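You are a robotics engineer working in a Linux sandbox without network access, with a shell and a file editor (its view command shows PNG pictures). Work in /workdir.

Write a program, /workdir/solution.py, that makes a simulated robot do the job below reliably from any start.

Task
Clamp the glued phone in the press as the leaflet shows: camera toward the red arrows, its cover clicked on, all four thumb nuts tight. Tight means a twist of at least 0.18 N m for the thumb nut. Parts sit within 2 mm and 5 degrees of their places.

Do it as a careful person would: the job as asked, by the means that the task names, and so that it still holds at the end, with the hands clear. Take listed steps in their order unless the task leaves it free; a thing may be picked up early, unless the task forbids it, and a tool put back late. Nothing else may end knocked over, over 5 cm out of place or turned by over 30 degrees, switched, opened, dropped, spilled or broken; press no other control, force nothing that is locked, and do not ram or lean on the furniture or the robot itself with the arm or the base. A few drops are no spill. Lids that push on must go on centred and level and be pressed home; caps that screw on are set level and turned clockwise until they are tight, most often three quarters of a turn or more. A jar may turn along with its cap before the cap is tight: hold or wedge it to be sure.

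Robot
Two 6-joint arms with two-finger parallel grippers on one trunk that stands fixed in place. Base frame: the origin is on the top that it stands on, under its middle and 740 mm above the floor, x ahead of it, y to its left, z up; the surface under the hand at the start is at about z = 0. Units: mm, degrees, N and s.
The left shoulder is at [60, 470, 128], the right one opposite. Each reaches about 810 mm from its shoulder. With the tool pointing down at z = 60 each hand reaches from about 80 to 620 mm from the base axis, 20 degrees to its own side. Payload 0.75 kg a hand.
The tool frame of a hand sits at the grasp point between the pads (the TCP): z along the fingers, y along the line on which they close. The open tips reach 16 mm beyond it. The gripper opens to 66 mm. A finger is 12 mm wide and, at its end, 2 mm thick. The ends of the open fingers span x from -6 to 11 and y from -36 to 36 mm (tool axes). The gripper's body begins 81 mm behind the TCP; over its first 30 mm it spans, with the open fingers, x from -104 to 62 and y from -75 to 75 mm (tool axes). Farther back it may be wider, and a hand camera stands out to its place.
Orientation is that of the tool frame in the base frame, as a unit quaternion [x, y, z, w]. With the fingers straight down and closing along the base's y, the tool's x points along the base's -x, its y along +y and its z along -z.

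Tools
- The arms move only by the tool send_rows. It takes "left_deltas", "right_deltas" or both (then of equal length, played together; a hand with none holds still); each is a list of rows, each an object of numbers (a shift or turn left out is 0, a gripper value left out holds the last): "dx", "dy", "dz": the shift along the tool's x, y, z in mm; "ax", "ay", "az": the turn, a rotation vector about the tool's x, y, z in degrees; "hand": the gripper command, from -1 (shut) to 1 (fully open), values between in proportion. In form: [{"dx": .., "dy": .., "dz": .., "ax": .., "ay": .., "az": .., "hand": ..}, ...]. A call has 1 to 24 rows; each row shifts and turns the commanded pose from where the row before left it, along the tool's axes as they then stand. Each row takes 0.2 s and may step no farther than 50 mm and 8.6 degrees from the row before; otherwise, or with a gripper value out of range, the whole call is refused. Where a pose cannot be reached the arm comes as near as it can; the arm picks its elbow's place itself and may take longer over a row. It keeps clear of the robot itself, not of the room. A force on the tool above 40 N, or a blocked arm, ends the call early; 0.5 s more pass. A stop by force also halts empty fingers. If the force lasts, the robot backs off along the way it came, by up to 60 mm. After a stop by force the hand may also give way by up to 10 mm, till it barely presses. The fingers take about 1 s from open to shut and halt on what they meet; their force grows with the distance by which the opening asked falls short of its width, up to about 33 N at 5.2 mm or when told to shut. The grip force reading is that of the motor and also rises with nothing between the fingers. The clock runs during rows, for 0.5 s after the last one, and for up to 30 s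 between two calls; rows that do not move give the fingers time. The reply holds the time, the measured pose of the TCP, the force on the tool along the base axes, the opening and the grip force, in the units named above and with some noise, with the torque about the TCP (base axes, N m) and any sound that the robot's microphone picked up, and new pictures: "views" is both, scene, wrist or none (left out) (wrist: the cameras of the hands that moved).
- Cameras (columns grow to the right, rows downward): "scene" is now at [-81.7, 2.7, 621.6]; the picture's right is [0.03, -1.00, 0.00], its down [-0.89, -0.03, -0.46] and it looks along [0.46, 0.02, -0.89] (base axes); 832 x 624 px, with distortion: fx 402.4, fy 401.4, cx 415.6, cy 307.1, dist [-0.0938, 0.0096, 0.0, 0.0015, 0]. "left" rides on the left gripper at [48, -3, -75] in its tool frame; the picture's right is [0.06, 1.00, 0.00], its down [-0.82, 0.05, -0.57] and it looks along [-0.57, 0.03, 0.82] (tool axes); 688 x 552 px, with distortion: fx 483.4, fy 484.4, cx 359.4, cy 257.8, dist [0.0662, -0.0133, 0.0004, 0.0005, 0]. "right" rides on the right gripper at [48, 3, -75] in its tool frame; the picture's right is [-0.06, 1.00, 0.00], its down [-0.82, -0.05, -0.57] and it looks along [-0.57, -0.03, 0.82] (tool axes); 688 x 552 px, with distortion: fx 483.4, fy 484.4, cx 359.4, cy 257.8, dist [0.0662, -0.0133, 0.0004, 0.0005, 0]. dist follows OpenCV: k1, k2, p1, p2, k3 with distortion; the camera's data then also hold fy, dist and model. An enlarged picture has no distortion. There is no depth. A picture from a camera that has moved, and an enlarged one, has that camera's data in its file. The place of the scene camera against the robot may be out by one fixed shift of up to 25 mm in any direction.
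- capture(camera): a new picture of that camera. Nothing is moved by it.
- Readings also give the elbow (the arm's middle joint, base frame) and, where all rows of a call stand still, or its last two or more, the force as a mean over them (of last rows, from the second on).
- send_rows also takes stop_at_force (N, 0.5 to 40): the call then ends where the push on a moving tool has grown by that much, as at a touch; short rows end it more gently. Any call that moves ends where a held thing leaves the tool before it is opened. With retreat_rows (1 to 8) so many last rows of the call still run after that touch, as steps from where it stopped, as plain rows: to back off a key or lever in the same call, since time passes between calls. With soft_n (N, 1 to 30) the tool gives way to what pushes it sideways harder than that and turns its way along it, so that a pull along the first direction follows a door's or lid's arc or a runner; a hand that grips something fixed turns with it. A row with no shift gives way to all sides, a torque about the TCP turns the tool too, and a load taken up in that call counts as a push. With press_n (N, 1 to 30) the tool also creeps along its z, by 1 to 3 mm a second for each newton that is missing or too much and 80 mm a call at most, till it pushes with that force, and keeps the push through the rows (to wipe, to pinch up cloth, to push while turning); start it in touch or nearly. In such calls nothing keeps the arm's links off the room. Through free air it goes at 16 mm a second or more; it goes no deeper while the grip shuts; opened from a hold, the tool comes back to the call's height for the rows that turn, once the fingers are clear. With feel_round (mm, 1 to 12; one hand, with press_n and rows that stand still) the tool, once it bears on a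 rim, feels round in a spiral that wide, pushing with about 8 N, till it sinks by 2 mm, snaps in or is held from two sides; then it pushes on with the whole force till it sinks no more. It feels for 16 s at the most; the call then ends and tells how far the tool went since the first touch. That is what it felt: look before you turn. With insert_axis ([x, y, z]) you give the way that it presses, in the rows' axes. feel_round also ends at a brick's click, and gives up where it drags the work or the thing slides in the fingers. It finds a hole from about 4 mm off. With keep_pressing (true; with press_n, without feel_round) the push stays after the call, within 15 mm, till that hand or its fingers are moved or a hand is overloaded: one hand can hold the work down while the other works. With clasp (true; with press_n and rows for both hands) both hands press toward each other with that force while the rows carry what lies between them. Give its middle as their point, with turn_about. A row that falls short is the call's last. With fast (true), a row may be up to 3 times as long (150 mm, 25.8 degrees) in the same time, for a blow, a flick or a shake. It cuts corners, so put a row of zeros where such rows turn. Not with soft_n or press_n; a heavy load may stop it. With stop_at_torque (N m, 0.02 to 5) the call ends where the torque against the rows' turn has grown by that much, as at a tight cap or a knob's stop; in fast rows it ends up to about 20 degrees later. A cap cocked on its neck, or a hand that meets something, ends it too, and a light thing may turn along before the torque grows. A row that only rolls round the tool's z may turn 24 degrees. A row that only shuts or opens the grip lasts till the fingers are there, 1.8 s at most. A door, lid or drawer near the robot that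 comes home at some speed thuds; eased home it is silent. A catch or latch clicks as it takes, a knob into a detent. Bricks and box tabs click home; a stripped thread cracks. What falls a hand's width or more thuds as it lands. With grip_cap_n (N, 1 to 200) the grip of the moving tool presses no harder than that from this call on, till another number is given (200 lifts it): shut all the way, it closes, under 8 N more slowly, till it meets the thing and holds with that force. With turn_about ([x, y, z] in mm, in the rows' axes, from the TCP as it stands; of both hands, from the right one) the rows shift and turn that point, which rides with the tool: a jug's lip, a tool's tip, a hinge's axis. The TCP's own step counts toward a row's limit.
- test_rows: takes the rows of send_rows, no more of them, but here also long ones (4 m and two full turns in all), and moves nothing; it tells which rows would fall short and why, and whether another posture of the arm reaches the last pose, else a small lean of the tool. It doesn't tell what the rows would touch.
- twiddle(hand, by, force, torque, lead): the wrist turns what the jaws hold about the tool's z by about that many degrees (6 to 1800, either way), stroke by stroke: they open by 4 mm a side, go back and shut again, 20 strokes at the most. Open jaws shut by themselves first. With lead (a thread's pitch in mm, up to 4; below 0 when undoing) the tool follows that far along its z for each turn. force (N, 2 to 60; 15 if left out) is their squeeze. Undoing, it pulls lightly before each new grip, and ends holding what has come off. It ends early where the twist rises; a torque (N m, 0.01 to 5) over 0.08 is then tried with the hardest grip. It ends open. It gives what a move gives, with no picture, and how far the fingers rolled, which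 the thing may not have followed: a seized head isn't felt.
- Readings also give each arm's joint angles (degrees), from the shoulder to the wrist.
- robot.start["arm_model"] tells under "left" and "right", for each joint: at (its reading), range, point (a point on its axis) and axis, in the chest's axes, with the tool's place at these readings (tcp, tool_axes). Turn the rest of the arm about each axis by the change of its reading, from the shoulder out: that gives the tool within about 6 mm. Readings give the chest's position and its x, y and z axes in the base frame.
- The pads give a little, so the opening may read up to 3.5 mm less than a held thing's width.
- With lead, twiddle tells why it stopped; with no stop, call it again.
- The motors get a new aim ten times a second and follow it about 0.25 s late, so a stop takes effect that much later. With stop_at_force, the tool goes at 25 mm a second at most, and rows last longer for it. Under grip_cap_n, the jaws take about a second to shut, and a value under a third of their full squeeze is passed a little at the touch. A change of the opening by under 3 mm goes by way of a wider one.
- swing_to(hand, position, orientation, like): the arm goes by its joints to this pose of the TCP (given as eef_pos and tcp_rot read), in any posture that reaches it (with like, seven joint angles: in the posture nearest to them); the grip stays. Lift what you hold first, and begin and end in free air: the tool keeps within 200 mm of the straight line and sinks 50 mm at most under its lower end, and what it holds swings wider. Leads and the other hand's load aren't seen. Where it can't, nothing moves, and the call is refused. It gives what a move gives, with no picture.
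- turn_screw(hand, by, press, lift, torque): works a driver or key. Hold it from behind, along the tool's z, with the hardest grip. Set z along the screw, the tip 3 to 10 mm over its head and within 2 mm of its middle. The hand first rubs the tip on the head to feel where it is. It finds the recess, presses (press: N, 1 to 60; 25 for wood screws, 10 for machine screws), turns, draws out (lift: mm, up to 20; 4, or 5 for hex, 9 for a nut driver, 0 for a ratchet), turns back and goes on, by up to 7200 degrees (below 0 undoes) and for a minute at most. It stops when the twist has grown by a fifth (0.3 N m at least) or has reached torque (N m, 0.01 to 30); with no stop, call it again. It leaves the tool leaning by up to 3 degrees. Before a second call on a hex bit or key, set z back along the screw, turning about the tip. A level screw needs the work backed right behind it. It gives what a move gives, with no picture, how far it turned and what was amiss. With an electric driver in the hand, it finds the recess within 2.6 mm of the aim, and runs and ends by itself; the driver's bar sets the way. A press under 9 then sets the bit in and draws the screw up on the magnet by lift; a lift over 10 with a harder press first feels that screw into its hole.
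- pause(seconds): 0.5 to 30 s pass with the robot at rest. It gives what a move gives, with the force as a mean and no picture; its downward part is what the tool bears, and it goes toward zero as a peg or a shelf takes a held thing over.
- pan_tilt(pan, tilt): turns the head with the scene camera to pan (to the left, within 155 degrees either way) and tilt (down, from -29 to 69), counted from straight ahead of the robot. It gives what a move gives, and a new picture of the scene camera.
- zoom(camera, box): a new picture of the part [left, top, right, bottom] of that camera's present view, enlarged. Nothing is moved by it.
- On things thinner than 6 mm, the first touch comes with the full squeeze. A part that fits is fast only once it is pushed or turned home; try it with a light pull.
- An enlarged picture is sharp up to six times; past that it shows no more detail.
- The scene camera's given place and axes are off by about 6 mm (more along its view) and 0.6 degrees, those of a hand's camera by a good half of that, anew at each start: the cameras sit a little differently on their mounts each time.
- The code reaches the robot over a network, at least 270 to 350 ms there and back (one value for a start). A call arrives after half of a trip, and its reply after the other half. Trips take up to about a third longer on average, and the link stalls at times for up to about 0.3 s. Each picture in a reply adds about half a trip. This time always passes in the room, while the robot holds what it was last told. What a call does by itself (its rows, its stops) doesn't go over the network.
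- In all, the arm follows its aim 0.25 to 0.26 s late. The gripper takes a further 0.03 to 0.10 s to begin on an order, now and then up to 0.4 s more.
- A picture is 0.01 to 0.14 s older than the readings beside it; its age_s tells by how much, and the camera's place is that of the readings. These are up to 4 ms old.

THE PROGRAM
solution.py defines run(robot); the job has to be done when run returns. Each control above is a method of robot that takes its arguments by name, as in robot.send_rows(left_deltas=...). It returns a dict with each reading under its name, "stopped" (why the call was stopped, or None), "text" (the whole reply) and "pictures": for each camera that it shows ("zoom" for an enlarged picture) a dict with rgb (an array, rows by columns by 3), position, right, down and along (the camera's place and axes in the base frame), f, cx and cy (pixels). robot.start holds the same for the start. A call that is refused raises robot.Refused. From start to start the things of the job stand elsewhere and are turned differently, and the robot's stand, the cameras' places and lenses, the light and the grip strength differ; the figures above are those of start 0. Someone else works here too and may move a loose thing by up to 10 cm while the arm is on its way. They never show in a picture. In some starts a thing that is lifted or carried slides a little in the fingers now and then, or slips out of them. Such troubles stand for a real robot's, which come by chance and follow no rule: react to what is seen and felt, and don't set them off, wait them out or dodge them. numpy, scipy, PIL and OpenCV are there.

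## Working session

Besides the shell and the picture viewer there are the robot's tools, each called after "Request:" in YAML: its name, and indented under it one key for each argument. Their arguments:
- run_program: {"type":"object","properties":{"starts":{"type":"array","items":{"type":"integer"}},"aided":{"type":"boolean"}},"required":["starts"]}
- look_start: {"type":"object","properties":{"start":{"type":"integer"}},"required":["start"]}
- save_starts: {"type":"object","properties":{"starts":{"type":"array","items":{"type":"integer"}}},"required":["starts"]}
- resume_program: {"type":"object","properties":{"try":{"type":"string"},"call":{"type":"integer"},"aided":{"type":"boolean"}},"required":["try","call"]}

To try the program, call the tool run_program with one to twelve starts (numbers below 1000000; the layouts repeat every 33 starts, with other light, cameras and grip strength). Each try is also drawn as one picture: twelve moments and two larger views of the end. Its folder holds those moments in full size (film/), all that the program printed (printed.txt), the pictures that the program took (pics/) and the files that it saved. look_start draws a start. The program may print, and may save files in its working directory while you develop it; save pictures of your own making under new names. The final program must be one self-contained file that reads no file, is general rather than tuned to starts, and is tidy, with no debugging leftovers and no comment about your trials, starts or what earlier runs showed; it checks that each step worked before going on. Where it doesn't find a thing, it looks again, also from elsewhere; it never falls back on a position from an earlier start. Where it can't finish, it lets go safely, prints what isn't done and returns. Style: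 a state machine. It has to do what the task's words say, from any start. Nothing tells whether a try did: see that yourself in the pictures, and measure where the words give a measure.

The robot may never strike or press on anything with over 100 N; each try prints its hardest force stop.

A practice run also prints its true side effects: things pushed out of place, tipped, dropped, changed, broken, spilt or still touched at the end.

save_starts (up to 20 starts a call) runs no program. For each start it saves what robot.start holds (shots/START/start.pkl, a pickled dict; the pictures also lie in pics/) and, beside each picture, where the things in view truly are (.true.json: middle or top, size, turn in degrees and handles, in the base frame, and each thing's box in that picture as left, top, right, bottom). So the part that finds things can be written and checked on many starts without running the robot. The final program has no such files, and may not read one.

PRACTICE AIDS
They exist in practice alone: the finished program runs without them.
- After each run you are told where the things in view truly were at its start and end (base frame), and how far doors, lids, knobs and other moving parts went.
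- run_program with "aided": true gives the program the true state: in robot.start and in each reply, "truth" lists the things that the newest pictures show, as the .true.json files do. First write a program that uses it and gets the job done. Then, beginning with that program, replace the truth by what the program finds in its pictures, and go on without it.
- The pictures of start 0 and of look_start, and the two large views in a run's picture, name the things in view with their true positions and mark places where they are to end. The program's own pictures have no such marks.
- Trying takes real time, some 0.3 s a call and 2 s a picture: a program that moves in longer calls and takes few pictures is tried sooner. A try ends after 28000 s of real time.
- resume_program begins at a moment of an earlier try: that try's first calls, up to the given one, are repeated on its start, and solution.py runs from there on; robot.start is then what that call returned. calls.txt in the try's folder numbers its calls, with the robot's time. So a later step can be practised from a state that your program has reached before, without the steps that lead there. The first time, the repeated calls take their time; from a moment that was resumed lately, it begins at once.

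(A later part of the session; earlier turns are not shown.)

```bash
cd /workdir && cat dev/src/70_job.py
```

```text
# ---------------------------------------------------------------------------
# The job
# ---------------------------------------------------------------------------

HOVER = 15.0
PATIENCE = 45
AIMING_OFFSETS = [(0, 0), (0, 0), (0, 1.3), (0, -1.3), (1.3, 0), (-1.3, 0)]
SEARCH_POINTS = [(440, 300), (420, 60), (240, 200), (90, 150), (180, 0),
                 (90, -150), (240, -260), (370, -170), (440, -300), (420, -60)]
FIRM_GRIP = 200
PITCH = 1.0
# A stroke on a nut: the hand's angles at its start and end, degrees a row, and the rise in twist that ends it.
STROKE, STROKE_PACE, RESISTANCE = (-160.0, 130.0), 13.2, 0.08
# Twists as the wrist reads them, with some 0.08 of its own friction on top of the nut's: the least that counts
# as tight, one that is ample, and the one at which the hand stops turning.
TIGHT, AMPLE, UTMOST = 0.3, 0.35, 0.42


def parking(arm):
    return shift(330, arm.sign * 310, 290) @ DOWN


class Job:
    """A state machine: each state is a method that does one step and returns the next state."""

    def __init__(self, robot):
        self.rig = Rig(robot)
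        self.bench = None
        self.steps = leaflet_steps()
        self.cover_seat, self.pad_seat = self.steps[2][0], self.steps[3][0]
        self.clicked, self.loose = False, list(self.steps[-1])
        self.move = self.held = self.flats = None
        self.setbacks = self.corrections = 0

    def run(self, state):
        """Go from state to state, and give up when too many of them have brought no progress."""
        least, stalled = np.inf, 0
        while state is not None:
            if len(self.left_to_do()) < least:
                least, stalled, self.setbacks = len(self.left_to_do()), 0, 0
            stalled += 1
            try:
                state = self.give_up() if stalled == PATIENCE else state()
            except (Setback, np.linalg.LinAlgError, cv2.error) as setback:
                print(f"Setback in {state.__name__}: {setback}.")
                self.setbacks += 1
                state = self.recover

    def left_to_do(self):
        seated = {} if self.bench is None else self.bench.seated
        left = [f"{seat.kind.name} not in place" for step in self.steps for seat in step if seat not in seated]
        return left + ["cover not clicked on"] * (not self.clicked) + ["nut not tight"] * len(self.loose)

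    def open_seats(self):
        """The empty seats of the first step that is not complete, from left to right."""
        for step in self.steps:
            seats = [seat for seat in step if seat not in self.bench.seated]
            if seats:
                return sorted(seats, key=lambda seat: -carry(self.bench.press, seat.pose[:3, 3])[1].round(-1))
        return []

    def choose(self, overview):
        """Plan the move of a part that this overview shows to the next open seat; tells whether there is one."""
        bench, seats = self.bench, self.open_seats()
        kind = seats[0].kind
        found = bench.candidates(kind, overview)
        found[:len(seats)] = sorted(found[:len(seats)], key=lambda pose: -pose[1, 3])
        found.sort(key=lambda pose: sum(np.linalg.norm((pose - failed)[:2, 3]) < 15 for failed in bench.failures) // 2)
        for rough in found + [bench.press @ seats[0].pose] * (not kind.round):
            pose = bench.examine(kind, rough, overview)
            if pose is not None and not (kind is NUT and bench.on_stud(pose)):
                self.move = plan(bench, pose, seats[0])
                if self.move is not None:
                    return True
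        return False

    # -- Moving about ---------------------------------------------------------

    def travel(self, arm, goal, **options):
        """Up, across and down to the goal, wide of the robot's post and of the arm's own shoulder."""
        if arm.adrift:
            arm.go(raised(arm.tool), pace=20)
            arm.take_bearings()
        ends = raised(arm.tool), raised(goal)
        line = np.linspace(ends[0][:2, 3], ends[1][:2, 3], 12)
        goals = [ends[0]] if ends[0][2, 3] > arm.tool[2, 3] + 5 else []
        for middle, too_near, wide in ((arm.shoulder[:2], 310, 335), (np.zeros(2), 170, 220)):
            distances = np.linalg.norm(line - middle, axis=1)
            nearest = distances.argmin()
            if distances[nearest] < too_near and 0 < nearest < 11:
                point = middle + (line[nearest] - middle) * wide / distances[nearest]
                goals.append(shift(*point, TRAVEL_HEIGHT + 20) @ DOWN)
        goals += [ends[1]] if ends[1][2, 3] > goal[2, 3] + 5 else []
        arm.go(*goals, goal, **options)

    def park(self, but=None):
        for arm in self.rig.arms:
            if arm is not but and (arm.adrift or np.linalg.norm(difference(parking(arm), arm.tool)[:3]) > 30):
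                self.travel(arm, parking(arm))

    def bear_off(self, arm):
        """Draw a hand that cannot go its way a little upward and toward its parking place."""
        toward = (parking(arm) - arm.tool)[:2, 3]
        arm.go(shift(*toward * 15 / max(15, np.linalg.norm(toward)), 15) @ arm.tool, pace=10, learn=False)

    # -- Working with a part --------------------------------------------------

    def grips(self):
        """Whether the fingers stand as far apart as the part is wide."""
        return -6 < self.move.arm.opening - self.move.kind.width < 1.5

    def sight_part(self):
        """Bring the open hand over the part; returns the pose in which its camera sees it."""
        move = self.move
        arm, kind = move.arm, move.kind
        self.park(but=arm)
        self.travel(arm, move.source @ move.grasp @ shift(z=-LOOK_BACK), opening=open_width(kind))
        free = 5 if tilt(move.source) else 0.5
        blockers = [arm.fingers] + self.bench.blockers(move.source)
        height = 0.25 if kind is NUT and free < 1 else 2 if kind.round else 5
        view = arm.look()
        pose, share = best_fit(view, kind.shape, move.source, [4, 4, height, free, free, 3], blockers, 8)
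        flipped = kind is NUT and right_way_round(view, kind, pose, blockers) is not pose
        if share < (0.55 if kind.round else 0.75) or flipped:
            raise Setback(f"the {kind.name} does not lie as it was seen")
        return pose

    def take_hold(self, pose):
        """Close the fingers on the part at this pose."""
        arm, kind = self.move.arm, self.move.kind
        pick = pose @ self.move.grasp
        over = pick @ shift(z=-(kind.height - kind.grip + 5))
        arm.go(over, pace=20)
        arm.settle(over, TIP, 1.2, 3, 4, 4)
        if tilt(pick) > 20:
            arm.go(pick, pace=6, learn=False)
        for _ in range(3):
            miss = arm.miss(pick, TIP)
            if miss[2] < -0.9 or np.hypot(*miss[:2]) > 1.2:
                arm.edge(pick, TIP, learn=False)
        arm.set_opening(0, grip_cap_n=FIRM_GRIP)
        if not self.grips():
            raise Setback(f"the fingers did not close on the {kind.name}")
        self.held = inverse(arm.tool) @ pose
        self.held[1, 3] = 0

    def let_go(self):
        arm = self.move.arm
        self.held = None
        arm.set_opening(max(open_width(self.move.kind), arm.opening))
        arm.go(arm.tool @ shift(z=-20), pace=10, learn=False)

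    def put_down(self):
        """Put the held part on the move's target, and let go."""
        arm, target = self.move.arm, self.move.target
        self.travel(arm, self.holding_at(target, HOVER + 5)[0])
        self.look_in_hand(arm.look())
        arm.go(self.holding_at(target, self.overhang(target) + 4)[0], pace=10)
        arm.go(self.holding_at(target, self.overhang(target) - 1)[0], pace=4, learn=False)
        self.let_go()

    def free_hand(self):
        """Put back what is still held, unless the press holds it too, or back away with open fingers."""
        move = self.move
        if self.held is not None and self.grips() and not move.captive:
            if move.seat is not None:
                move.target, move.seat = way_back(self.bench, move), None
            self.put_down()
        elif move is not None and move.arm.tool[2, 3] < TRAVEL_HEIGHT + 60:
            self.let_go()
        self.held = None

    def look_in_hand(self, view):
        """Measure how the part lies in the fingers, also if it has slid; tells whether it was made out."""
        arm, kind = self.move.arm, self.move.kind
        pose, view.pose = view.pose, arm.mount
        fingers = [(fingers_shape(arm.opening), np.eye(4))]
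        spread = [3, 0.7, 0.5, 0.2, 0.2, 0.2] if kind is NUT else [3, 0.7, 2, 1, 2, 1.5]
        held, share = best_fit(view, kind.shape, self.held, spread, fingers)
        for pitch in (0, 12, -12) if share < 0.8 else ():
            slid, its_share = best_fit(view, kind.shape, self.held @ turn(y=pitch), [8, 0.7, 6, 1, 8, 2], fingers, 12)
            if its_share > share + 0.12:
                held, share = slid, its_share
        view.pose = pose
        if share < (0.5 if kind.round else 0.7) or not self.grips():
            return False
        self.held = held
        return True

    def sight_press(self, view, blockers):
        """The press's pose as a hand's camera sees it."""
        spread = [0.5, 0.5, 0.2, 0.05, 0.05, 0.1]
        press, share = fit(view, PRESS, self.bench.press, spread, blockers + self.bench.contents(), slack=2)
        if share < 0.5:
            raise Setback("the hand's camera does not make out the press")
        return press

    def sight_seat(self):
        """The held part's pose when seated, from a picture that shows both it and the press."""
        arm, kind = self.move.arm, self.move.kind
        view = arm.look()
        if not self.look_in_hand(view):
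            raise Setback(f"the {kind.name} is not in the fingers as it should be")
        press = self.sight_press(view, [arm.fingers, (kind.shape, arm.tool @ self.held)])
        target = press @ inverse(self.bench.press) @ self.move.target
        return shift(*target[:3, 3]) @ turn(z=heading(arm.tool @ self.held)) if kind.round else target

    def look_closely(self):
        """Bring the hand's camera over the move's seat; returns the pose of the part that sits there."""
        move = self.move
        arm, seat = move.arm, move.seat
        self.park(but=arm)
        self.travel(arm, move.target @ move.grasp @ shift(z=-LOOK_BACK - seat.entry), opening=open_width(move.kind))
        overview = Overview(arm)
        press = self.sight_press(overview.view, [arm.fingers])
        if not self.bench.inspect(seat, overview, overview.view, press, [arm.fingers]):
            raise Setback(f"the {move.kind.name} does not sit in its place")
        return press @ self.bench.seated[seat]

    def holding_at(self, target, height):
        """The tool's pose that holds the part so high over the target, and the part's underside in the tool's frame."""
        return shift(z=height) @ target @ inverse(self.held), carry(self.held, [0, 0, -self.move.kind.top])

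    def overhang(self, target):
        """How far the fingertips reach below the held part when that is at the target."""
        lowest = carry(target, self.move.kind.corners)[:, 2].min()
        return max(0.0, lowest - carry(target @ inverse(self.held), TIP)[2])

    def aim(self):
        """Bring the held part to just above its seat; returns its pose when seated."""
        arm, kind, entry = self.move.arm, self.move.kind, self.move.seat.entry
        for _ in range(5):
            target = self.sight_seat()
            miss = difference(shift(z=entry + HOVER) @ target, arm.tool @ self.held)
            if np.hypot(*miss[:2]) < 3.2 and np.abs(miss[3:]).max() < 1.5:
                return target
            arm.go(self.holding_at(target, entry + HOVER)[0], pace=10)
        raise Setback(f"the {kind.name} does not come to rest over its place")

    def lower(self, target, height):
        """Lower the held part to this height over its seat, with a wiggle where it catches; tells if it got there."""
        arm = self.move.arm
        goal, bottom = self.holding_at(target, height - 1)
        for wiggle in (0, 0, 1.2, 2.2):
            arm.edge(goal, bottom, wiggle=wiggle, learn=False)
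            if arm.miss(goal, bottom)[2] > -2:
                return True
        return False

    def sits(self):
        """Whether the hand's camera shows the held part down in its seat."""
        arm, kind, seat = self.move.arm, self.move.kind, self.move.seat
        target = self.sight_seat()
        errors = carry(arm.tool @ self.held, kind.corners) - carry(target, kind.corners)
        proud = errors[:, 2].mean() if kind.round else errors[:, 2].max()
        return np.hypot(*errors.mean(0)[:2]) < seat.play and proud < seat.rest + seat.proud

    def straddle(self, nut, angle):
        """Turn the open hand to this angle and centre it on the nut, the tips below the nut but clear of the bar."""
        arm, axis = self.move.arm, TIP * UP
        arm.roll_to(angle, open_width(NUT))
        tips = np.r_[nut[:2], (nut[2] + self.move.target[2, 3]) / 2 - NUT.top - 3]
        goal = shift(*tips) @ turn(z=heading(arm.tool @ DOWN)) @ DOWN @ shift(*-axis)
        for _ in range(3):
            if not -8 < arm.miss(goal, axis)[2] < 2.5:
                arm.go(shift(z=5) @ goal, pace=15)
            arm.settle(goal, axis, 1.2, 10, 2.5, 5)
            if np.abs(arm.miss(goal, axis)[:3]).max() < 2.5:
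                return
        raise Setback("the hand does not come to rest at the nut")

    def wrench(self):
        """Grip the nut and turn it on by small steps while the grip holds; returns the greatest twist that lasted."""
        arm = self.move.arm
        arm.set_opening(0, grip_cap_n=FIRM_GRIP)
        start, twists = arm.tool, [0, 0]
        while len(twists) < 20 and max(twists) - 0.12 < twists[-1] < UTMOST:
            twist = arm.roll_to(arm.rolled + 2.5)
            if np.hypot(*arm.miss(start, TIP * UP)[:2]) > 1.5 or not self.grips():
                break
            twists.append(twist)
        return twists[-1] if twists[-1] >= UTMOST else np.convolve(twists, np.ones(3) / 3).max()

    def is_down(self, nut):
        return nut[2] < self.move.target[2, 3] + 2.5

    # -- States ---------------------------------------------------------------

    def calibrate(self):
        """Find the press, and make both arms and the scene camera agree on where it is."""
        rig = self.rig
        self.park()
        rig.aim_head((0, 12, -12)[self.setbacks % 3], 62)
        rough = fit(rig.scene, PRESS, find_press(rig.scene), [10, 10, 10, 1, 1, 5], search=8, slack=6)[0]
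        view = rig.look(carry(rough, box(-90, 90, -75, 75, 0, STUD_HEIGHT)))
        seen, share = fit(view, PRESS, rough, [10, 10, 10, 1, 1, 2], slack=3)
        if share < 0.6:
            raise Setback("the press is not to be seen")
        rig.white = rig.white * colour_cast(view, seen)
        calibration = Calibration(rig, shift(*seen[:2, 3], PLATE_TOP) @ turn(z=heading(seen)))
        for arm in rig.arms:
            calibration.calibrate(arm)
            self.park()
        rig.scene.pose = calibration.press @ inverse(seen) @ rig.scene.pose
        self.bench = Bench(rig, calibration.press)
        return self.survey

    def survey(self):
        """Look over the bench with the scene camera, and decide what comes next."""
        bench = self.bench
        self.park()
        view = bench.look_at_press(self.open_seats())
        if self.move is not None and self.setbacks:
            for seat in self.open_seats():
                bench.inspect(seat, bench.overview, view, bench.press)
        self.move = None
        if self.cover_seat in bench.seated and not self.clicked:
            return self.click
        astray = self.pad_seat in bench.seated and bench.strayed(self.pad_seat, view)
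        if astray and self.corrections < 6 and len(self.loose) == len(STUDS):
            return self.straighten
        if not self.open_seats():
            return self.run_down if self.loose else self.finish
        bench.survey()
        return self.fetch if self.setbacks % 3 < 2 and self.choose(bench.overview) else self.search

    def search(self):
        """Look for the next part with the hands' cameras: where it seems to lie, at the press, then all over."""
        bench, kind = self.bench, self.open_seats()[0].kind
        points = [pose[:3, 3] for pose in bench.candidates(kind, bench.overview)[:2] + [bench.press]]
        for point in points + [np.array([x, y, 0.0]) for x, y in SEARCH_POINTS]:
            viewpoints = (viewpoint for viewpoint in self.rig.viewpoints(point) if bench.has_room(viewpoint[1]))
            for arm, pose in islice(viewpoints, 1):
                self.park(but=arm)
                self.travel(arm, pose, opening=FULL_OPENING)
                if self.choose(Overview(arm)):
                    return self.fetch
        raise Setback(f"no {kind.name} that can be taken is to be seen")

    def fetch(self):
        """Take the part and lift it; plan anew if it leans otherwise than it seemed to, and that spoils the grasp."""
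        bench, move = self.bench, self.move
        pose = self.sight_part()
        if tilt(inverse(move.source) @ pose) > 6 and not Room(bench, move.kind, pose, True).allows(move):
            other = plan(bench, tidied(move.kind, pose), self.open_seats()[0])
            if other is None:
                raise Setback(f"there is no room to take the {move.kind.name}")
            self.move = other
            return self.fetch
        self.take_hold(pose)
        if move.kind is COVER:
            self.rig.sounds.clear()
        bench.note_riser(move.kind, move.source)
        move.arm.go(shift(z=15) @ move.arm.tool, pace=10)
        return self.set_down if move.seat is None else self.insert

    def set_down(self):
        """Put the part on a free spot, from where it is taken anew."""
        self.put_down()
        return self.survey

    def insert(self):
        """Lower the part into its seat; where it catches, lift it and try a little to one side."""
        move = self.move
        arm, kind, seat = move.arm, move.kind, move.seat
        self.travel(arm, self.holding_at(move.target, seat.entry + HOVER)[0])
        for offset in AIMING_OFFSETS:
            target = shift(*offset) @ self.aim()
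            arm.settle(*self.holding_at(target, seat.entry + 6), 0.7, 5 if kind.round else 0.35, 3, 5)
            if kind in (COVER, ORANGE_PAD):
                return self.lay_on
            move.captive = kind is NUT
            heights = sorted({max(seat.entry - 6, seat.rest), seat.rest}, reverse=True)
            if (all(self.lower(target, height) for height in heights) and kind.round) or self.sits():
                self.let_go()
                return self.check
            move.captive = False
            arm.go(shift(z=10) @ arm.tool, self.holding_at(target, seat.entry + HOVER)[0], pace=10, learn=False)
        raise Setback(f"the {kind.name} does not go into its place")

    def lay_on(self):
        """Lay the part on the phone, where no guide centres it; the cover drops in from just over the phone's rim."""
        target = self.sight_seat()
        height = self.overhang(target) + 1.7 if self.move.kind is COVER else 0.3
        self.move.arm.settle(*self.holding_at(target, height), 0.4, 0.25 if self.move.kind is COVER else 0.6, 2, 12)
        self.let_go()
        return self.check

    def check(self):
        """See that the part that was let go sits in its seat: with the scene camera, or else from close by."""
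        bench = self.bench
        self.park()
        view = bench.look_at_press(self.open_seats())
        if not bench.inspect(self.move.seat, bench.overview, view, bench.press):
            self.look_closely()
        bench.undisturbed = None
        return self.survey

    def click(self):
        """Press on the cover with shut fingers, in its middle and then toward its ends, till it snaps home."""
        arm = self.rig.nearest_arm(self.bench.press[:3, 3])
        for along, depth in ((0, 8), (40, 14), (-40, 14), (0, 25)):
            touch = self.bench.press @ shift(along, 0, 14) @ DOWN @ shift(*-TIP)
            self.travel(arm, shift(z=10) @ touch, opening=2)
            arm.edge(shift(z=-depth) @ touch, TIP, learn=False)
            arm.go(shift(z=20) @ touch, pace=10, learn=False)
            if any("snap" in sound or "click" in sound for sound in self.rig.sounds):
                self.clicked = True
                return self.survey
        del self.bench.seated[self.cover_seat]
        raise Setback("the cover does not click")

    def straighten(self):
        """Slide the orange pad, which nothing holds sideways till the nuts are tight, back to its place."""
        self.corrections += 1
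        move = self.move = move_in_place(self.bench, self.pad_seat)
        pose = self.sight_part()
        self.take_hold(pose)
        target = pose @ inverse(self.bench.seated[move.seat]) @ move.seat.pose
        move.arm.settle(*self.holding_at(target, 0), 0.4, 0.6, 3, 4)
        self.let_go()
        return self.survey

    def run_down(self):
        """Run the next of the nuts, which are taken crosswise, down its stud by long strokes, till it resists."""
        seat = self.loose[0]
        self.loose = self.loose[1:] + [seat]
        self.move = move_in_place(self.bench, seat)
        arm, nut = self.move.arm, self.look_closely()[:3, 3]
        for _ in range(12):
            self.straddle(nut, STROKE[0])
            arm.roll_to(STROKE[1], 0, STROKE_PACE, grip_cap_n=FIRM_GRIP, stop_at_torque=RESISTANCE)
            if arm.adrift:
                self.flats = arm.rolled
                self.let_go()
                return self.draw_up
            nut[2] = max(self.move.target[2, 3], nut[2] - PITCH * np.ptp(STROKE) / 360)
        raise Setback("the nut does not come down")

    def draw_up(self):
        """Draw the nut up tight, with a fresh grip a little farther on wherever the fingers slip over its corners."""
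        arm, nut = self.move.arm, self.look_closely()[:3, 3]
        if not self.is_down(nut):
            raise Setback("the nut resists above its ring")
        angle, twists = self.flats - 5, [0]
        while len(twists) <= 6 and max(twists) < AMPLE:
            self.straddle(nut, wrapped(angle, 180))
            twists.append(self.wrench())
            angle = arm.rolled + 10
        self.let_go()
        if max(twists) < TIGHT or not self.is_down(self.look_closely()[:3, 3]):
            raise Setback("the nut has not come tight")
        self.loose.remove(self.move.seat)
        return self.survey

    def recover(self):
        """Note the grasp that failed, get the hand free, and begin afresh with what is to be seen."""
        if self.move is not None:
            self.bench.failures.append((self.move.source if self.held is None else self.move.target) @ self.move.grasp)
        for arm in self.rig.arms:
            if arm.failed_moves > 1:
                self.bear_off(arm)
        self.free_hand()
        return self.calibrate if self.bench is None else self.survey

    def give_up(self):
        """Let go safely and take the hands away."""
        for step in (self.free_hand, self.free_hand, self.park):
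            try:
                step()
            except Setback as setback:
                print(f"Setback while giving up: {setback}.")
        return self.finish

    def finish(self):
        """Say how the job stands."""
        left = self.left_to_do()
        if self.bench is not None and self.pad_seat in self.bench.seated and self.bench.offset(self.pad_seat) > 2:
            left.append("orange pad out of place")
        print(f"Not done: {', '.join(left)}." if left else "Done: the phone is clamped and all four nuts are tight.")


def run(robot):
    job = Job(robot)
    job.run(job.calibrate)
```

```bash
cd /workdir && awk '$2>880 && $2<1500' runs/031_start210/calls.txt | grep -v "send_rows$" | cut -c1-200 | head -150; ls runs/031_start210/pics | sed -n '1,5p'
```

```text
535 973.6 s swing_to
537 975.9 s capture
564 1012.7 s capture
566 1016.7 s zoom
568 1020.5 s capture
599 1142.1 s swing_to
601 1144.0 s capture
615 1163.8 s capture
617 1167.8 s zoom
619 1171.2 s capture
653 1289.9 s swing_to
655 1292.2 s capture
671 1315.0 s capture
673 1318.4 s zoom
675 1322.2 s capture
721 1493.5 s zoom
723 1497.4 s capture
000_left.json
000_left.png
000_right.json
000_right.png
000_scene.json
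```

```bash
cd /workdir && cat dev/core.py; ls runs/031_start210/pics | grep -v json | sed -n '150,330p' | tr '\n' ' '; ls dev
```

```text
import glob,pickle,json,sys,os,time
_src=sorted(glob.glob('/workdir/dev/src/*.py'))
for _f in _src: exec(compile(open(_f).read(),_f,'exec'))
np.set_printoptions(precision=2,suppress=True,floatmode='fixed',linewidth=200)
class Still:
    class Refused(Exception): pass
    def __init__(s,n): s.start=pickle.load(open(f'/workdir/shots/{n}/start.pkl','rb'))
def truth(n): return json.load(open(f'/workdir/shots/{n}/pics/000_scene.true.json'))['things']
def calls(run):
    """recorded calls of a run: list of (n,name,kw,reply); pictures get 'file'"""
    f=open(f'{run}/calls.pkl','rb'); out=[]
    try:
        while True: out.append(pickle.load(f))
    except Exception: pass
    files=sorted(glob.glob(f'{run}/pics/*.png'),key=lambda p:int(os.path.basename(p).split('_')[0]))
    for n,name,kw,r in out:
        if isinstance(r,dict):
            for c,p in r.get('pictures',{}).items():
                g=next((x for x in files if x.endswith(f'_{c}.png')),None); p['file']=g
                if g: files.remove(g)
    return out
def load(r):
    return dict(r,pictures={c:dict(p,rgb=cv2.imread(p['file'])[...,::-1]) for c,p in r.get('pictures',{}).items()})
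class End(BaseException): pass
class Replay:
    class Refused(Exception): pass
    def __init__(s,run,stop=10**9): s.C=calls(run); s.start=load(s.C[0][3]); s.i=1; s.stop=stop
    def __getattr__(s,name):
        def call(**kw):
            if s.i>=len(s.C) or s.C[s.i][0]>s.stop: raise End()
            n,nm,k,r=s.C[s.i]; s.i+=1; s.n=n
            if nm!=name: print('replay differs at',n,nm,name); raise End()
            if isinstance(r,str): raise s.Refused(r)
            return load(r)
        return call
def montage(ims,cols,w,path):
    ims=[cv2.imread(i) if isinstance(i,str) else i for i in ims]; h=int(w*.76)
    ims=[cv2.resize(i,(w,h),interpolation=cv2.INTER_AREA) for i in ims]
    while len(ims)%cols: ims.append(ims[0]*0)
    cv2.imwrite(path,np.vstack([np.hstack(ims[i:i+cols]) for i in range(0,len(ims),cols)]),[1,88])
def tiles(run):
    c=pickle.load(open(f'{run}/cal.pkl','rb')); C=calls(run); k=max(i for i,e in enumerate(C) if e[1]=='capture' and e[2]['camera']=='scene')
    return c,View(load(C[k][3])['pictures']['scene'],c['scene']),[View(load(e[3])['pictures']['zoom'],c['scene']) for e in C[k+1:] if e[1]=='zoom' and e[2]['camera']=='scene']
def ortho(views,x0,x1,y0,y1,z,res):
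    g=np.dstack([*np.meshgrid(np.arange(x1,x0,-res),np.arange(y1,y0,-res),indexing='ij')]); g=np.dstack([g,np.full(g.shape[:2],z)])
    im=np.zeros(g.shape,np.float32)
    for v in views:
        u=v.pixels(g); m=v.inside(u,2); im[m]=v.sample(u)[m]
    return np.ascontiguousarray(im[...,::-1]).astype(np.uint8)
def M(cal): return np.array([cal.equations(*e)[0] for e in cal.sightings])*cal.SIGHT_SPREAD
def views(run):
    out=[]
    for t,d,a,b in pickle.load(open(f'{run}/views.pkl','rb')):
        v=View.__new__(View); v.__dict__.update(d); v.blurs={}; v.rgb=v.rgb.astype(np.float32); out.append((t,v,a,b))
    return out
def bgr(v,label=''):
    im=np.ascontiguousarray(v.rgb[...,::-1]).astype(np.uint8); cv2.putText(im,label,(4,20),0,.7,(0,255,255),2); return im
_w=open('/workdir/dev/wrap.py').read(); exec(_w[_w.index('def overlay'):_w.index('def _shown')])
KINDS={'green press pad':GREEN_PAD,'glued phone':PHONE,'white phone cover':COVER,'orange press pad':ORANGE_PAD,'press bar':BAR,'stop sleeve':SLEEVE,'buffer ring':RING,'thumb nut':NUT}
def tpose(t):
    k=KINDS[t['name']]; return k,shift(*t['centre'])@turn(z=0 if k.round else t['yaw']+(0 if k is BAR else 90))
def truetiles(st,run='runs/009_start%d'):
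    c,s,T=tiles(run%st); ph=[t for t in truth(st%33) if t['name']=='glued phone'][0]['centre']
    P=shift(310,ph[1]-142,16); W=P@inverse(c['press'])
    for v in [s]+T: v.pose=W@v.pose
    return P,s,T
class TileRig(Rig):
    """scene camera emulated from stored tiles"""
    def __init__(s,st,run='runs/009_start%d'):
        Rig.__init__(s,Still(st%33)); s.P,s.scene,s.T=truetiles(st,run)
    def look(s,points=None):
        if points is None: return s.scene
        l,t,r,b=s.scene.box_round(points); k=832/(r-l); mid=points.mean(0)
        v=View(dict(rgb=np.zeros((624,832,3)),f=s.scene.focal[0]*k,cx=0,cy=0),s.scene.pose); v.centre=np.array([416,312])-v.pixels(mid)
        d=np.dstack([(np.moveaxis(np.indices((624,832)),0,-1)[...,::-1]-v.centre)/v.focal,np.ones((624,832))]); X=carry(v.pose,d*500); best=np.full((624,832),9.)
        for w in [s.scene]+s.T:
            if w is not s.scene and np.abs(w.pixels(mid)-[416,312]).max()>1100: continue
            u=w.pixels(X); m=np.abs((u-[416,312])/[414,310]).max(-1); m=np.where(m<1,m,10) if w is not s.scene else m*0+5
            k=m<best; v.rgb[k]=w.sample(u)[k]; best[k]=m[k]
        return v
class ShotRig(Rig):
    """scene camera replayed from an x3 run"""
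    def __init__(s,st,run='runs/011_start%d'):
        Rig.__init__(s,Still(st%33)); V=views(run%st); s.scene=V[0][1]; s.P=V[0][3]; s.Z=[(a,v) for t,v,a,b in V if t=='z']
        w=colour_cast(s.scene,s.P)
        for t,v,a,b in V: v.rgb/=w
    def look(s,points=None):
        if points is None: return s.scene
        m=points.mean(0); w=np.ptp(s.scene.pixels(points),axis=0).max()
        v=min(s.Z,key=lambda z:np.linalg.norm((z[0]-m)[:2]))[1]; [z[1].blurs.clear() for z in s.Z]; return v
def pic(run,n):
    """file of the first picture taken at or after call n"""
    return next(p['file'] for e in calls('/workdir/runs/'+run) if e[0]>=n and isinstance(e[3],dict) for p in e[3].get('pictures',{}).values())
def state(run,n):
    """the last pickled job at or before call n"""
    ks=sorted(int(os.path.basename(f)[:-4]) for f in glob.glob(f'/workdir/runs/{run}/states/*.pkl')); k=max(x for x in ks if x<=n)
    class U(pickle.Unpickler):
        def persistent_load(s,k): return None if k=='robot' else globals()[k]
    return U(open(f'/workdir/runs/{run}/states/{k}.pkl','rb')).load()[0]
def wrist_views(run,first,last):
    """(call, job, arm, view) for the wrist pictures in this range of calls; the job as last pickled"""
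    for n,name,kw,r in calls('/workdir/runs/'+run):
        if n<first-6 or n>last or not isinstance(r,dict): continue
        if 'left_eef_pos' in r and name not in('capture','zoom'): rd=r
        if n>=first and name=='capture' and kw['camera']!='scene':
            job=state(run,n); arm=job.rig.arms[kw['camera']=='right']; arm.read(rd); p=load(r)['pictures'][arm.side]
            yield n,job,arm,View(p,arm.tool@arm.mount)
1171_scene.png 1172_zoom.png 1173_zoom.png 1174_zoom.png 1175_zoom.png 1176_zoom.png 1177_zoom.png 1179_left.png 117_zoom.png 1180_zoom.png 1181_zoom.png 1182_zoom.png 1183_zoom.png 1184_zoom.png 1185_zoom.png 1186_zoom.png 1188_left.png 1189_zoom.png 1190_zoom.png 1191_zoom.png 1192_zoom.png 1193_zoom.png 1194_zoom.png 1195_zoom.png 1198_left.png 119_left.png 1200_left.png 1202_left.png 1204_left.png 1205_zoom.png 1206_zoom.png 1209_left.png 1211_left.png 1215_right.png 1219_right.png 1221_right.png 1223_right.png 1225_right.png 1226_zoom.png 1227_zoom.png 1229_zoom.png 1230_scene.png 1231_zoom.png 1232_zoom.png 1233_zoom.png 1234_zoom.png 1235_zoom.png 1236_zoom.png 1238_left.png 1239_zoom.png 1240_zoom.png 1241_zoom.png 1242_zoom.png 1243_zoom.png 1244_zoom.png 1245_zoom.png 1247_left.png 1248_zoom.png 1249_zoom.png 1250_zoom.png 1251_zoom.png 1252_zoom.png 1253_zoom.png 1256_left.png 1258_left.png 1260_left.png 1262_left.png 1263_zoom.png 1264_zoom.png 1267_left.png 1269_left.png 1273_right.png 1277_right.png 1279_right.png 1281_right.png 1283_right.png 1284_zoom.png 1285_zoom.png 1287_zoom.png 1288_scene.png 1290_left.png 1291_zoom.png 1292_zoom.png 1293_zoom.png 1294_zoom.png 1295_zoom.png 1296_zoom.png 1297_zoom.png 1299_left.png 129_left.png 1300_zoom.png 1301_zoom.png 1302_zoom.png 1303_zoom.png 1304_zoom.png 1305_zoom.png 1308_left.png 1310_left.png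 1312_left.png 1314_left.png 1315_zoom.png 1316_zoom.png 1319_left.png 1321_left.png 1325_right.png 1329_right.png 1331_right.png 1333_right.png 1335_right.png 1336_zoom.png 1337_zoom.png 1339_zoom.png 1340_scene.png 1341_zoom.png 1342_zoom.png 1343_zoom.png 1344_zoom.png 1345_zoom.png 1346_zoom.png 1348_left.png 1349_zoom.png 1350_zoom.png 1351_zoom.png 1352_zoom.png 1353_zoom.png 1354_zoom.png 1356_left.png 1357_zoom.png 1358_zoom.png 1359_zoom.png 135_left.png 1360_zoom.png 1361_zoom.png 1362_zoom.png 1365_left.png 1367_left.png 1369_left.png 1371_left.png 1372_zoom.png 1373_zoom.png 1376_left.png 1378_left.png 1382_right.png 1386_right.png 1388_right.png 1390_right.png 1392_right.png 1393_zoom.png 1394_zoom.png 1396_zoom.png 1397_scene.png 1398_zoom.png 1399_zoom.png 1400_zoom.png 1401_zoom.png 1402_zoom.png 1403_zoom.png 1405_left.png 1406_zoom.png 1407_zoom.png 1408_zoom.png 1409_zoom.png 1410_zoom.png 1411_zoom.png 1412_zoom.png 1414_left.png 1415_zoom.png 1416_zoom.png 1417_zoom.png 1418_zoom.png 1419_zoom.png 1420_zoom.png 1423_left.png 1425_left.png 1427_left.png 1429_left.png 1430_zoom.png 1431_zoom.png 1434_left.png 1436_left.png 1440_right.png a1.py
ba.py
ba2.py
build.py
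cal.py
cases.py
core.py
e1.py
e2.py
e3.py
e4.py
e5.py
ed.py
fing.py
hooks.py
kin.py
lg.sh
lib0.py
lib1.py
nuts.py
plot.py
resume.txt
solution_027.py
solution_031.py
src
src_020
src_021
src_022
src_025
src_026
src_027
src_029
src_031
vis0.py
wrap.py
x1.py
x10.py
x2.py
x3.py
x4.py
x5.py
x6.py
x7.py
x8.py
x9.py
xs.py
```

```bash
cd /workdir && sed -n '455,540p;672,745p' runs/031_start210/calls.txt | tr '\n' ';' ; echo; ls runs/031_start210/pics | grep -v json | sort -n | awk -F_ '$1>=400 && $1<=800' | tr '\n' ' '; cat dev/nuts.py
```

```text
455 775.6 s send_rows;456 776.0 s capture;457 778.1 s send_rows;458 780.0 s send_rows;459 781.4 s send_rows;460 782.7 s send_rows;461 784.3 s send_rows;462 788.6 s send_rows;463 789.0 s zoom;464 789.5 s zoom;465 790.1 s capture;466 790.8 s zoom;467 795.3 s send_rows;468 795.6 s capture;469 797.4 s send_rows;470 798.7 s send_rows;471 801.0 s send_rows;472 802.5 s send_rows;473 803.7 s send_rows;474 805.3 s send_rows;475 809.5 s send_rows;476 809.9 s capture;477 811.2 s send_rows;478 812.5 s send_rows;479 813.6 s send_rows;480 815.1 s send_rows;481 816.4 s send_rows;482 818.3 s send_rows;483 819.5 s send_rows;484 821.3 s send_rows;485 825.5 s send_rows;486 825.8 s zoom;487 826.3 s zoom;488 826.9 s capture;489 827.5 s zoom;490 831.7 s send_rows;491 832.0 s capture;492 834.0 s send_rows;493 836.3 s send_rows;494 837.5 s send_rows;495 838.7 s send_rows;496 840.4 s send_rows;497 844.5 s send_rows;498 844.7 s capture;499 846.4 s send_rows;500 847.7 s send_rows;501 849.3 s send_rows;502 850.5 s send_rows;503 852.2 s send_rows;504 855.8 s send_rows;505 856.2 s zoom;506 856.7 s zoom;507 860.3 s send_rows;508 860.6 s capture;509 863.5 s send_rows;510 865.5 s send_rows;511 867.2 s send_rows;512 876.0 s send_rows;513 880.0 s send_rows;514 881.2 s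 send_rows;515 890.0 s send_rows;516 894.0 s send_rows;517 903.5 s send_rows;518 907.7 s send_rows;519 915.6 s send_rows;520 919.6 s send_rows;521 921.0 s send_rows;522 922.7 s send_rows;523 924.1 s send_rows;524 931.9 s send_rows;525 935.9 s send_rows;526 945.2 s send_rows;527 949.2 s send_rows;528 950.5 s send_rows;529 959.1 s send_rows;530 963.1 s send_rows;531 967.9 s send_rows;532 969.1 s send_rows;533 971.0 s send_rows;534 972.6 s send_rows;535 973.6 s swing_to;536 975.6 s send_rows;537 975.9 s capture;538 977.9 s send_rows;539 979.9 s send_rows;540 981.3 s send_rows;672 1318.0 s send_rows;673 1318.4 s zoom;674 1321.9 s send_rows;675 1322.2 s capture;676 1325.2 s send_rows;677 1327.2 s send_rows;678 1328.7 s send_rows;679 1330.1 s send_rows;680 1335.9 s send_rows;681 1339.9 s send_rows;682 1341.6 s send_rows;683 1351.6 s send_rows;684 1355.8 s send_rows;685 1362.2 s send_rows;686 1366.2 s send_rows;687 1372.3 s send_rows;688 1376.3 s send_rows;689 1377.8 s send_rows;690 1379.4 s send_rows;691 1385.9 s send_rows;692 1390.0 s send_rows;693 1391.4 s send_rows;694 1392.8 s send_rows;695 1402.8 s send_rows;696 1406.9 s send_rows;697 1408.3 s send_rows;698 1409.7 s send_rows;699 1416.1 s send_rows;700 1420.2 s send_rows;701 1421.7 s send_rows;702 1423.1 s send_rows;703 1430.3 s send_rows;704 1434.7 s send_rows;705 1440.8 s send_rows;706 1445.0 s send_rows;707 1446.2 s send_rows;708 1453.4 s send_rows;709 1457.5 s send_rows;710 1459.0 s send_rows;711 1460.4 s send_rows;712 1466.4 s send_rows;713 1470.7 s send_rows;714 1471.9 s send_rows;715 1477.9 s send_rows;716 1479.2 s send_rows;717 1480.8 s send_rows;718 1486.5 s send_rows;719 1492.2 s send_rows;720 1493.2 s send_rows;721 1493.5 s zoom;722 1497.1 s send_rows;723 1497.4 s capture;724 1498.8 s send_rows;725 1500.6 s send_rows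;726 1503.9 s send_rows;727 1504.2 s zoom;728 1504.8 s capture;729 1510.0 s send_rows;730 1510.3 s capture;731 1510.8 s zoom;732 1511.9 s zoom;733 1513.0 s zoom;734 1514.0 s zoom;735 1515.2 s zoom;736 1516.3 s zoom;737 1518.6 s zoom;738 1521.3 s send_rows;739 1521.6 s capture;740 1522.2 s zoom;741 1523.4 s zoom;742 1524.6 s zoom;743 1525.7 s zoom;744 1526.9 s zoom;745 1529.1 s zoom;
401_right.png 409_right.png 416_zoom.png 417_scene.png 418_zoom.png 420_left.png 427_left.png 429_left.png 431_left.png 440_zoom.png 441_zoom.png 442_scene.png 443_zoom.png 446_right.png 452_right.png 460_zoom.png 461_zoom.png 462_scene.png 463_zoom.png 465_left.png 473_left.png 483_zoom.png 484_zoom.png 485_scene.png 486_zoom.png 488_left.png 495_left.png 502_zoom.png 503_zoom.png 504_scene.png 505_zoom.png 507_right.png 515_right.png 525_zoom.png 526_zoom.png 527_scene.png 528_zoom.png 530_right.png 537_right.png 544_zoom.png 545_zoom.png 547_left.png 579_left.png 606_left.png 608_zoom.png 610_left.png 646_left.png 660_left.png 662_zoom.png 664_left.png 702_left.png 718_left.png 720_zoom.png 722_left.png 771_zoom.png 773_left.png 777_zoom.png 778_scene.png 780_left.png 781_zoom.png 782_zoom.png 783_zoom.png 784_zoom.png 785_zoom.png 786_zoom.png 787_zoom.png 789_left.png 790_zoom.png 791_zoom.png 792_zoom.png 793_zoom.png 794_zoom.png 795_zoom.png 798_left.png 800_left.png import re,sys
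def show(run,first=0,last=10**9):
    line=''; prev=''
    for l in open(f'/workdir/runs/{run}/log.txt'):
        m=re.match(r'\[(\d+) ',l)
        if not m or not first<=int(m[1])<=last: continue
        if '== run_down' in l or ' VERIFY\n' in l: print(line); line=f'[{m[1]}]'
        elif not line: continue
        elif 'PARAMS' in l: line+=' P'+'/'.join(l.split()[-2:])
        elif 'inspect nut' in l: line+=' see'+(re.search(r'nut \[.*?\]',l)[0].split()[-2][:-1] if 'NOT' not in l else 'NO')
        elif 'roll_to' in l:
            a=re.search(r'roll_to (\S+) at (\S+) twist (\S+) w (\S+) tip-in-press \[(.*?)\]',l); p=[float(x) for x in a[5].split()]
            off=((abs(p[0])-35)**2+(abs(p[1])-48)**2)**.5
            if float(a[4])>30: prev=''; continue
            if a[1]=='130' and prev!='draw': line+=f' {"S" if a[2]!="130" else ""}{a[2] if a[2]!="130" else ""}(z{p[2]:.0f} o{off:.0f}'+(f' w{a[4]}' if float(a[4])<23 else '')+(f' t{float(a[3])*100:.0f}' if abs(float(a[3]))>0.12 else '')+')'
            else: line+=f' {float(a[3])*100:.0f}'
        elif 'set_opening 0' in l: line+=' D'+l.split()[-1]+':'
        elif 'Setback' in l: line+=' !'+l.split(': ')[-1][:22].strip()
        if 'set_opening 0' in l: prev='draw'
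        elif 'settle' in l: prev=''
    print(line)
for r in sys.argv[1:]: print('##',r,end=''); show(r)
```

```bash
cd /workdir && cat > /tmp/m.py <<'E'
import cv2,numpy as np,sys
def mont(fs,cols,w,out):
    ims=[]
    for f in fs:
        i=cv2.resize(cv2.imread(f),(w,int(w*.76)),interpolation=cv2.INTER_AREA); cv2.putText(i,f.split('/')[-3][4:]+' '+f.split('/')[-1][:-4],(4,20),0,.6,(0,255,255),2); ims.append(i)
    while len(ims)%cols: ims.append(ims[0]*0)
    cv2.imwrite(out,np.vstack([np.hstack(ims[i:i+cols]) for i in range(0,len(ims),cols)]))
if __name__=='__main__':
    mont([f'runs/{sys.argv[1]}/pics/{n}.png' for n in sys.argv[4:]],int(sys.argv[2]),int(sys.argv[3]),'/tmp/m.png')
E
python3 /tmp/m.py 031_start210 3 560 537_right 545_zoom 547_left 662_zoom 720_zoom 722_left 771_zoom 773_left 777_zoom
```

```text
(no output)
```

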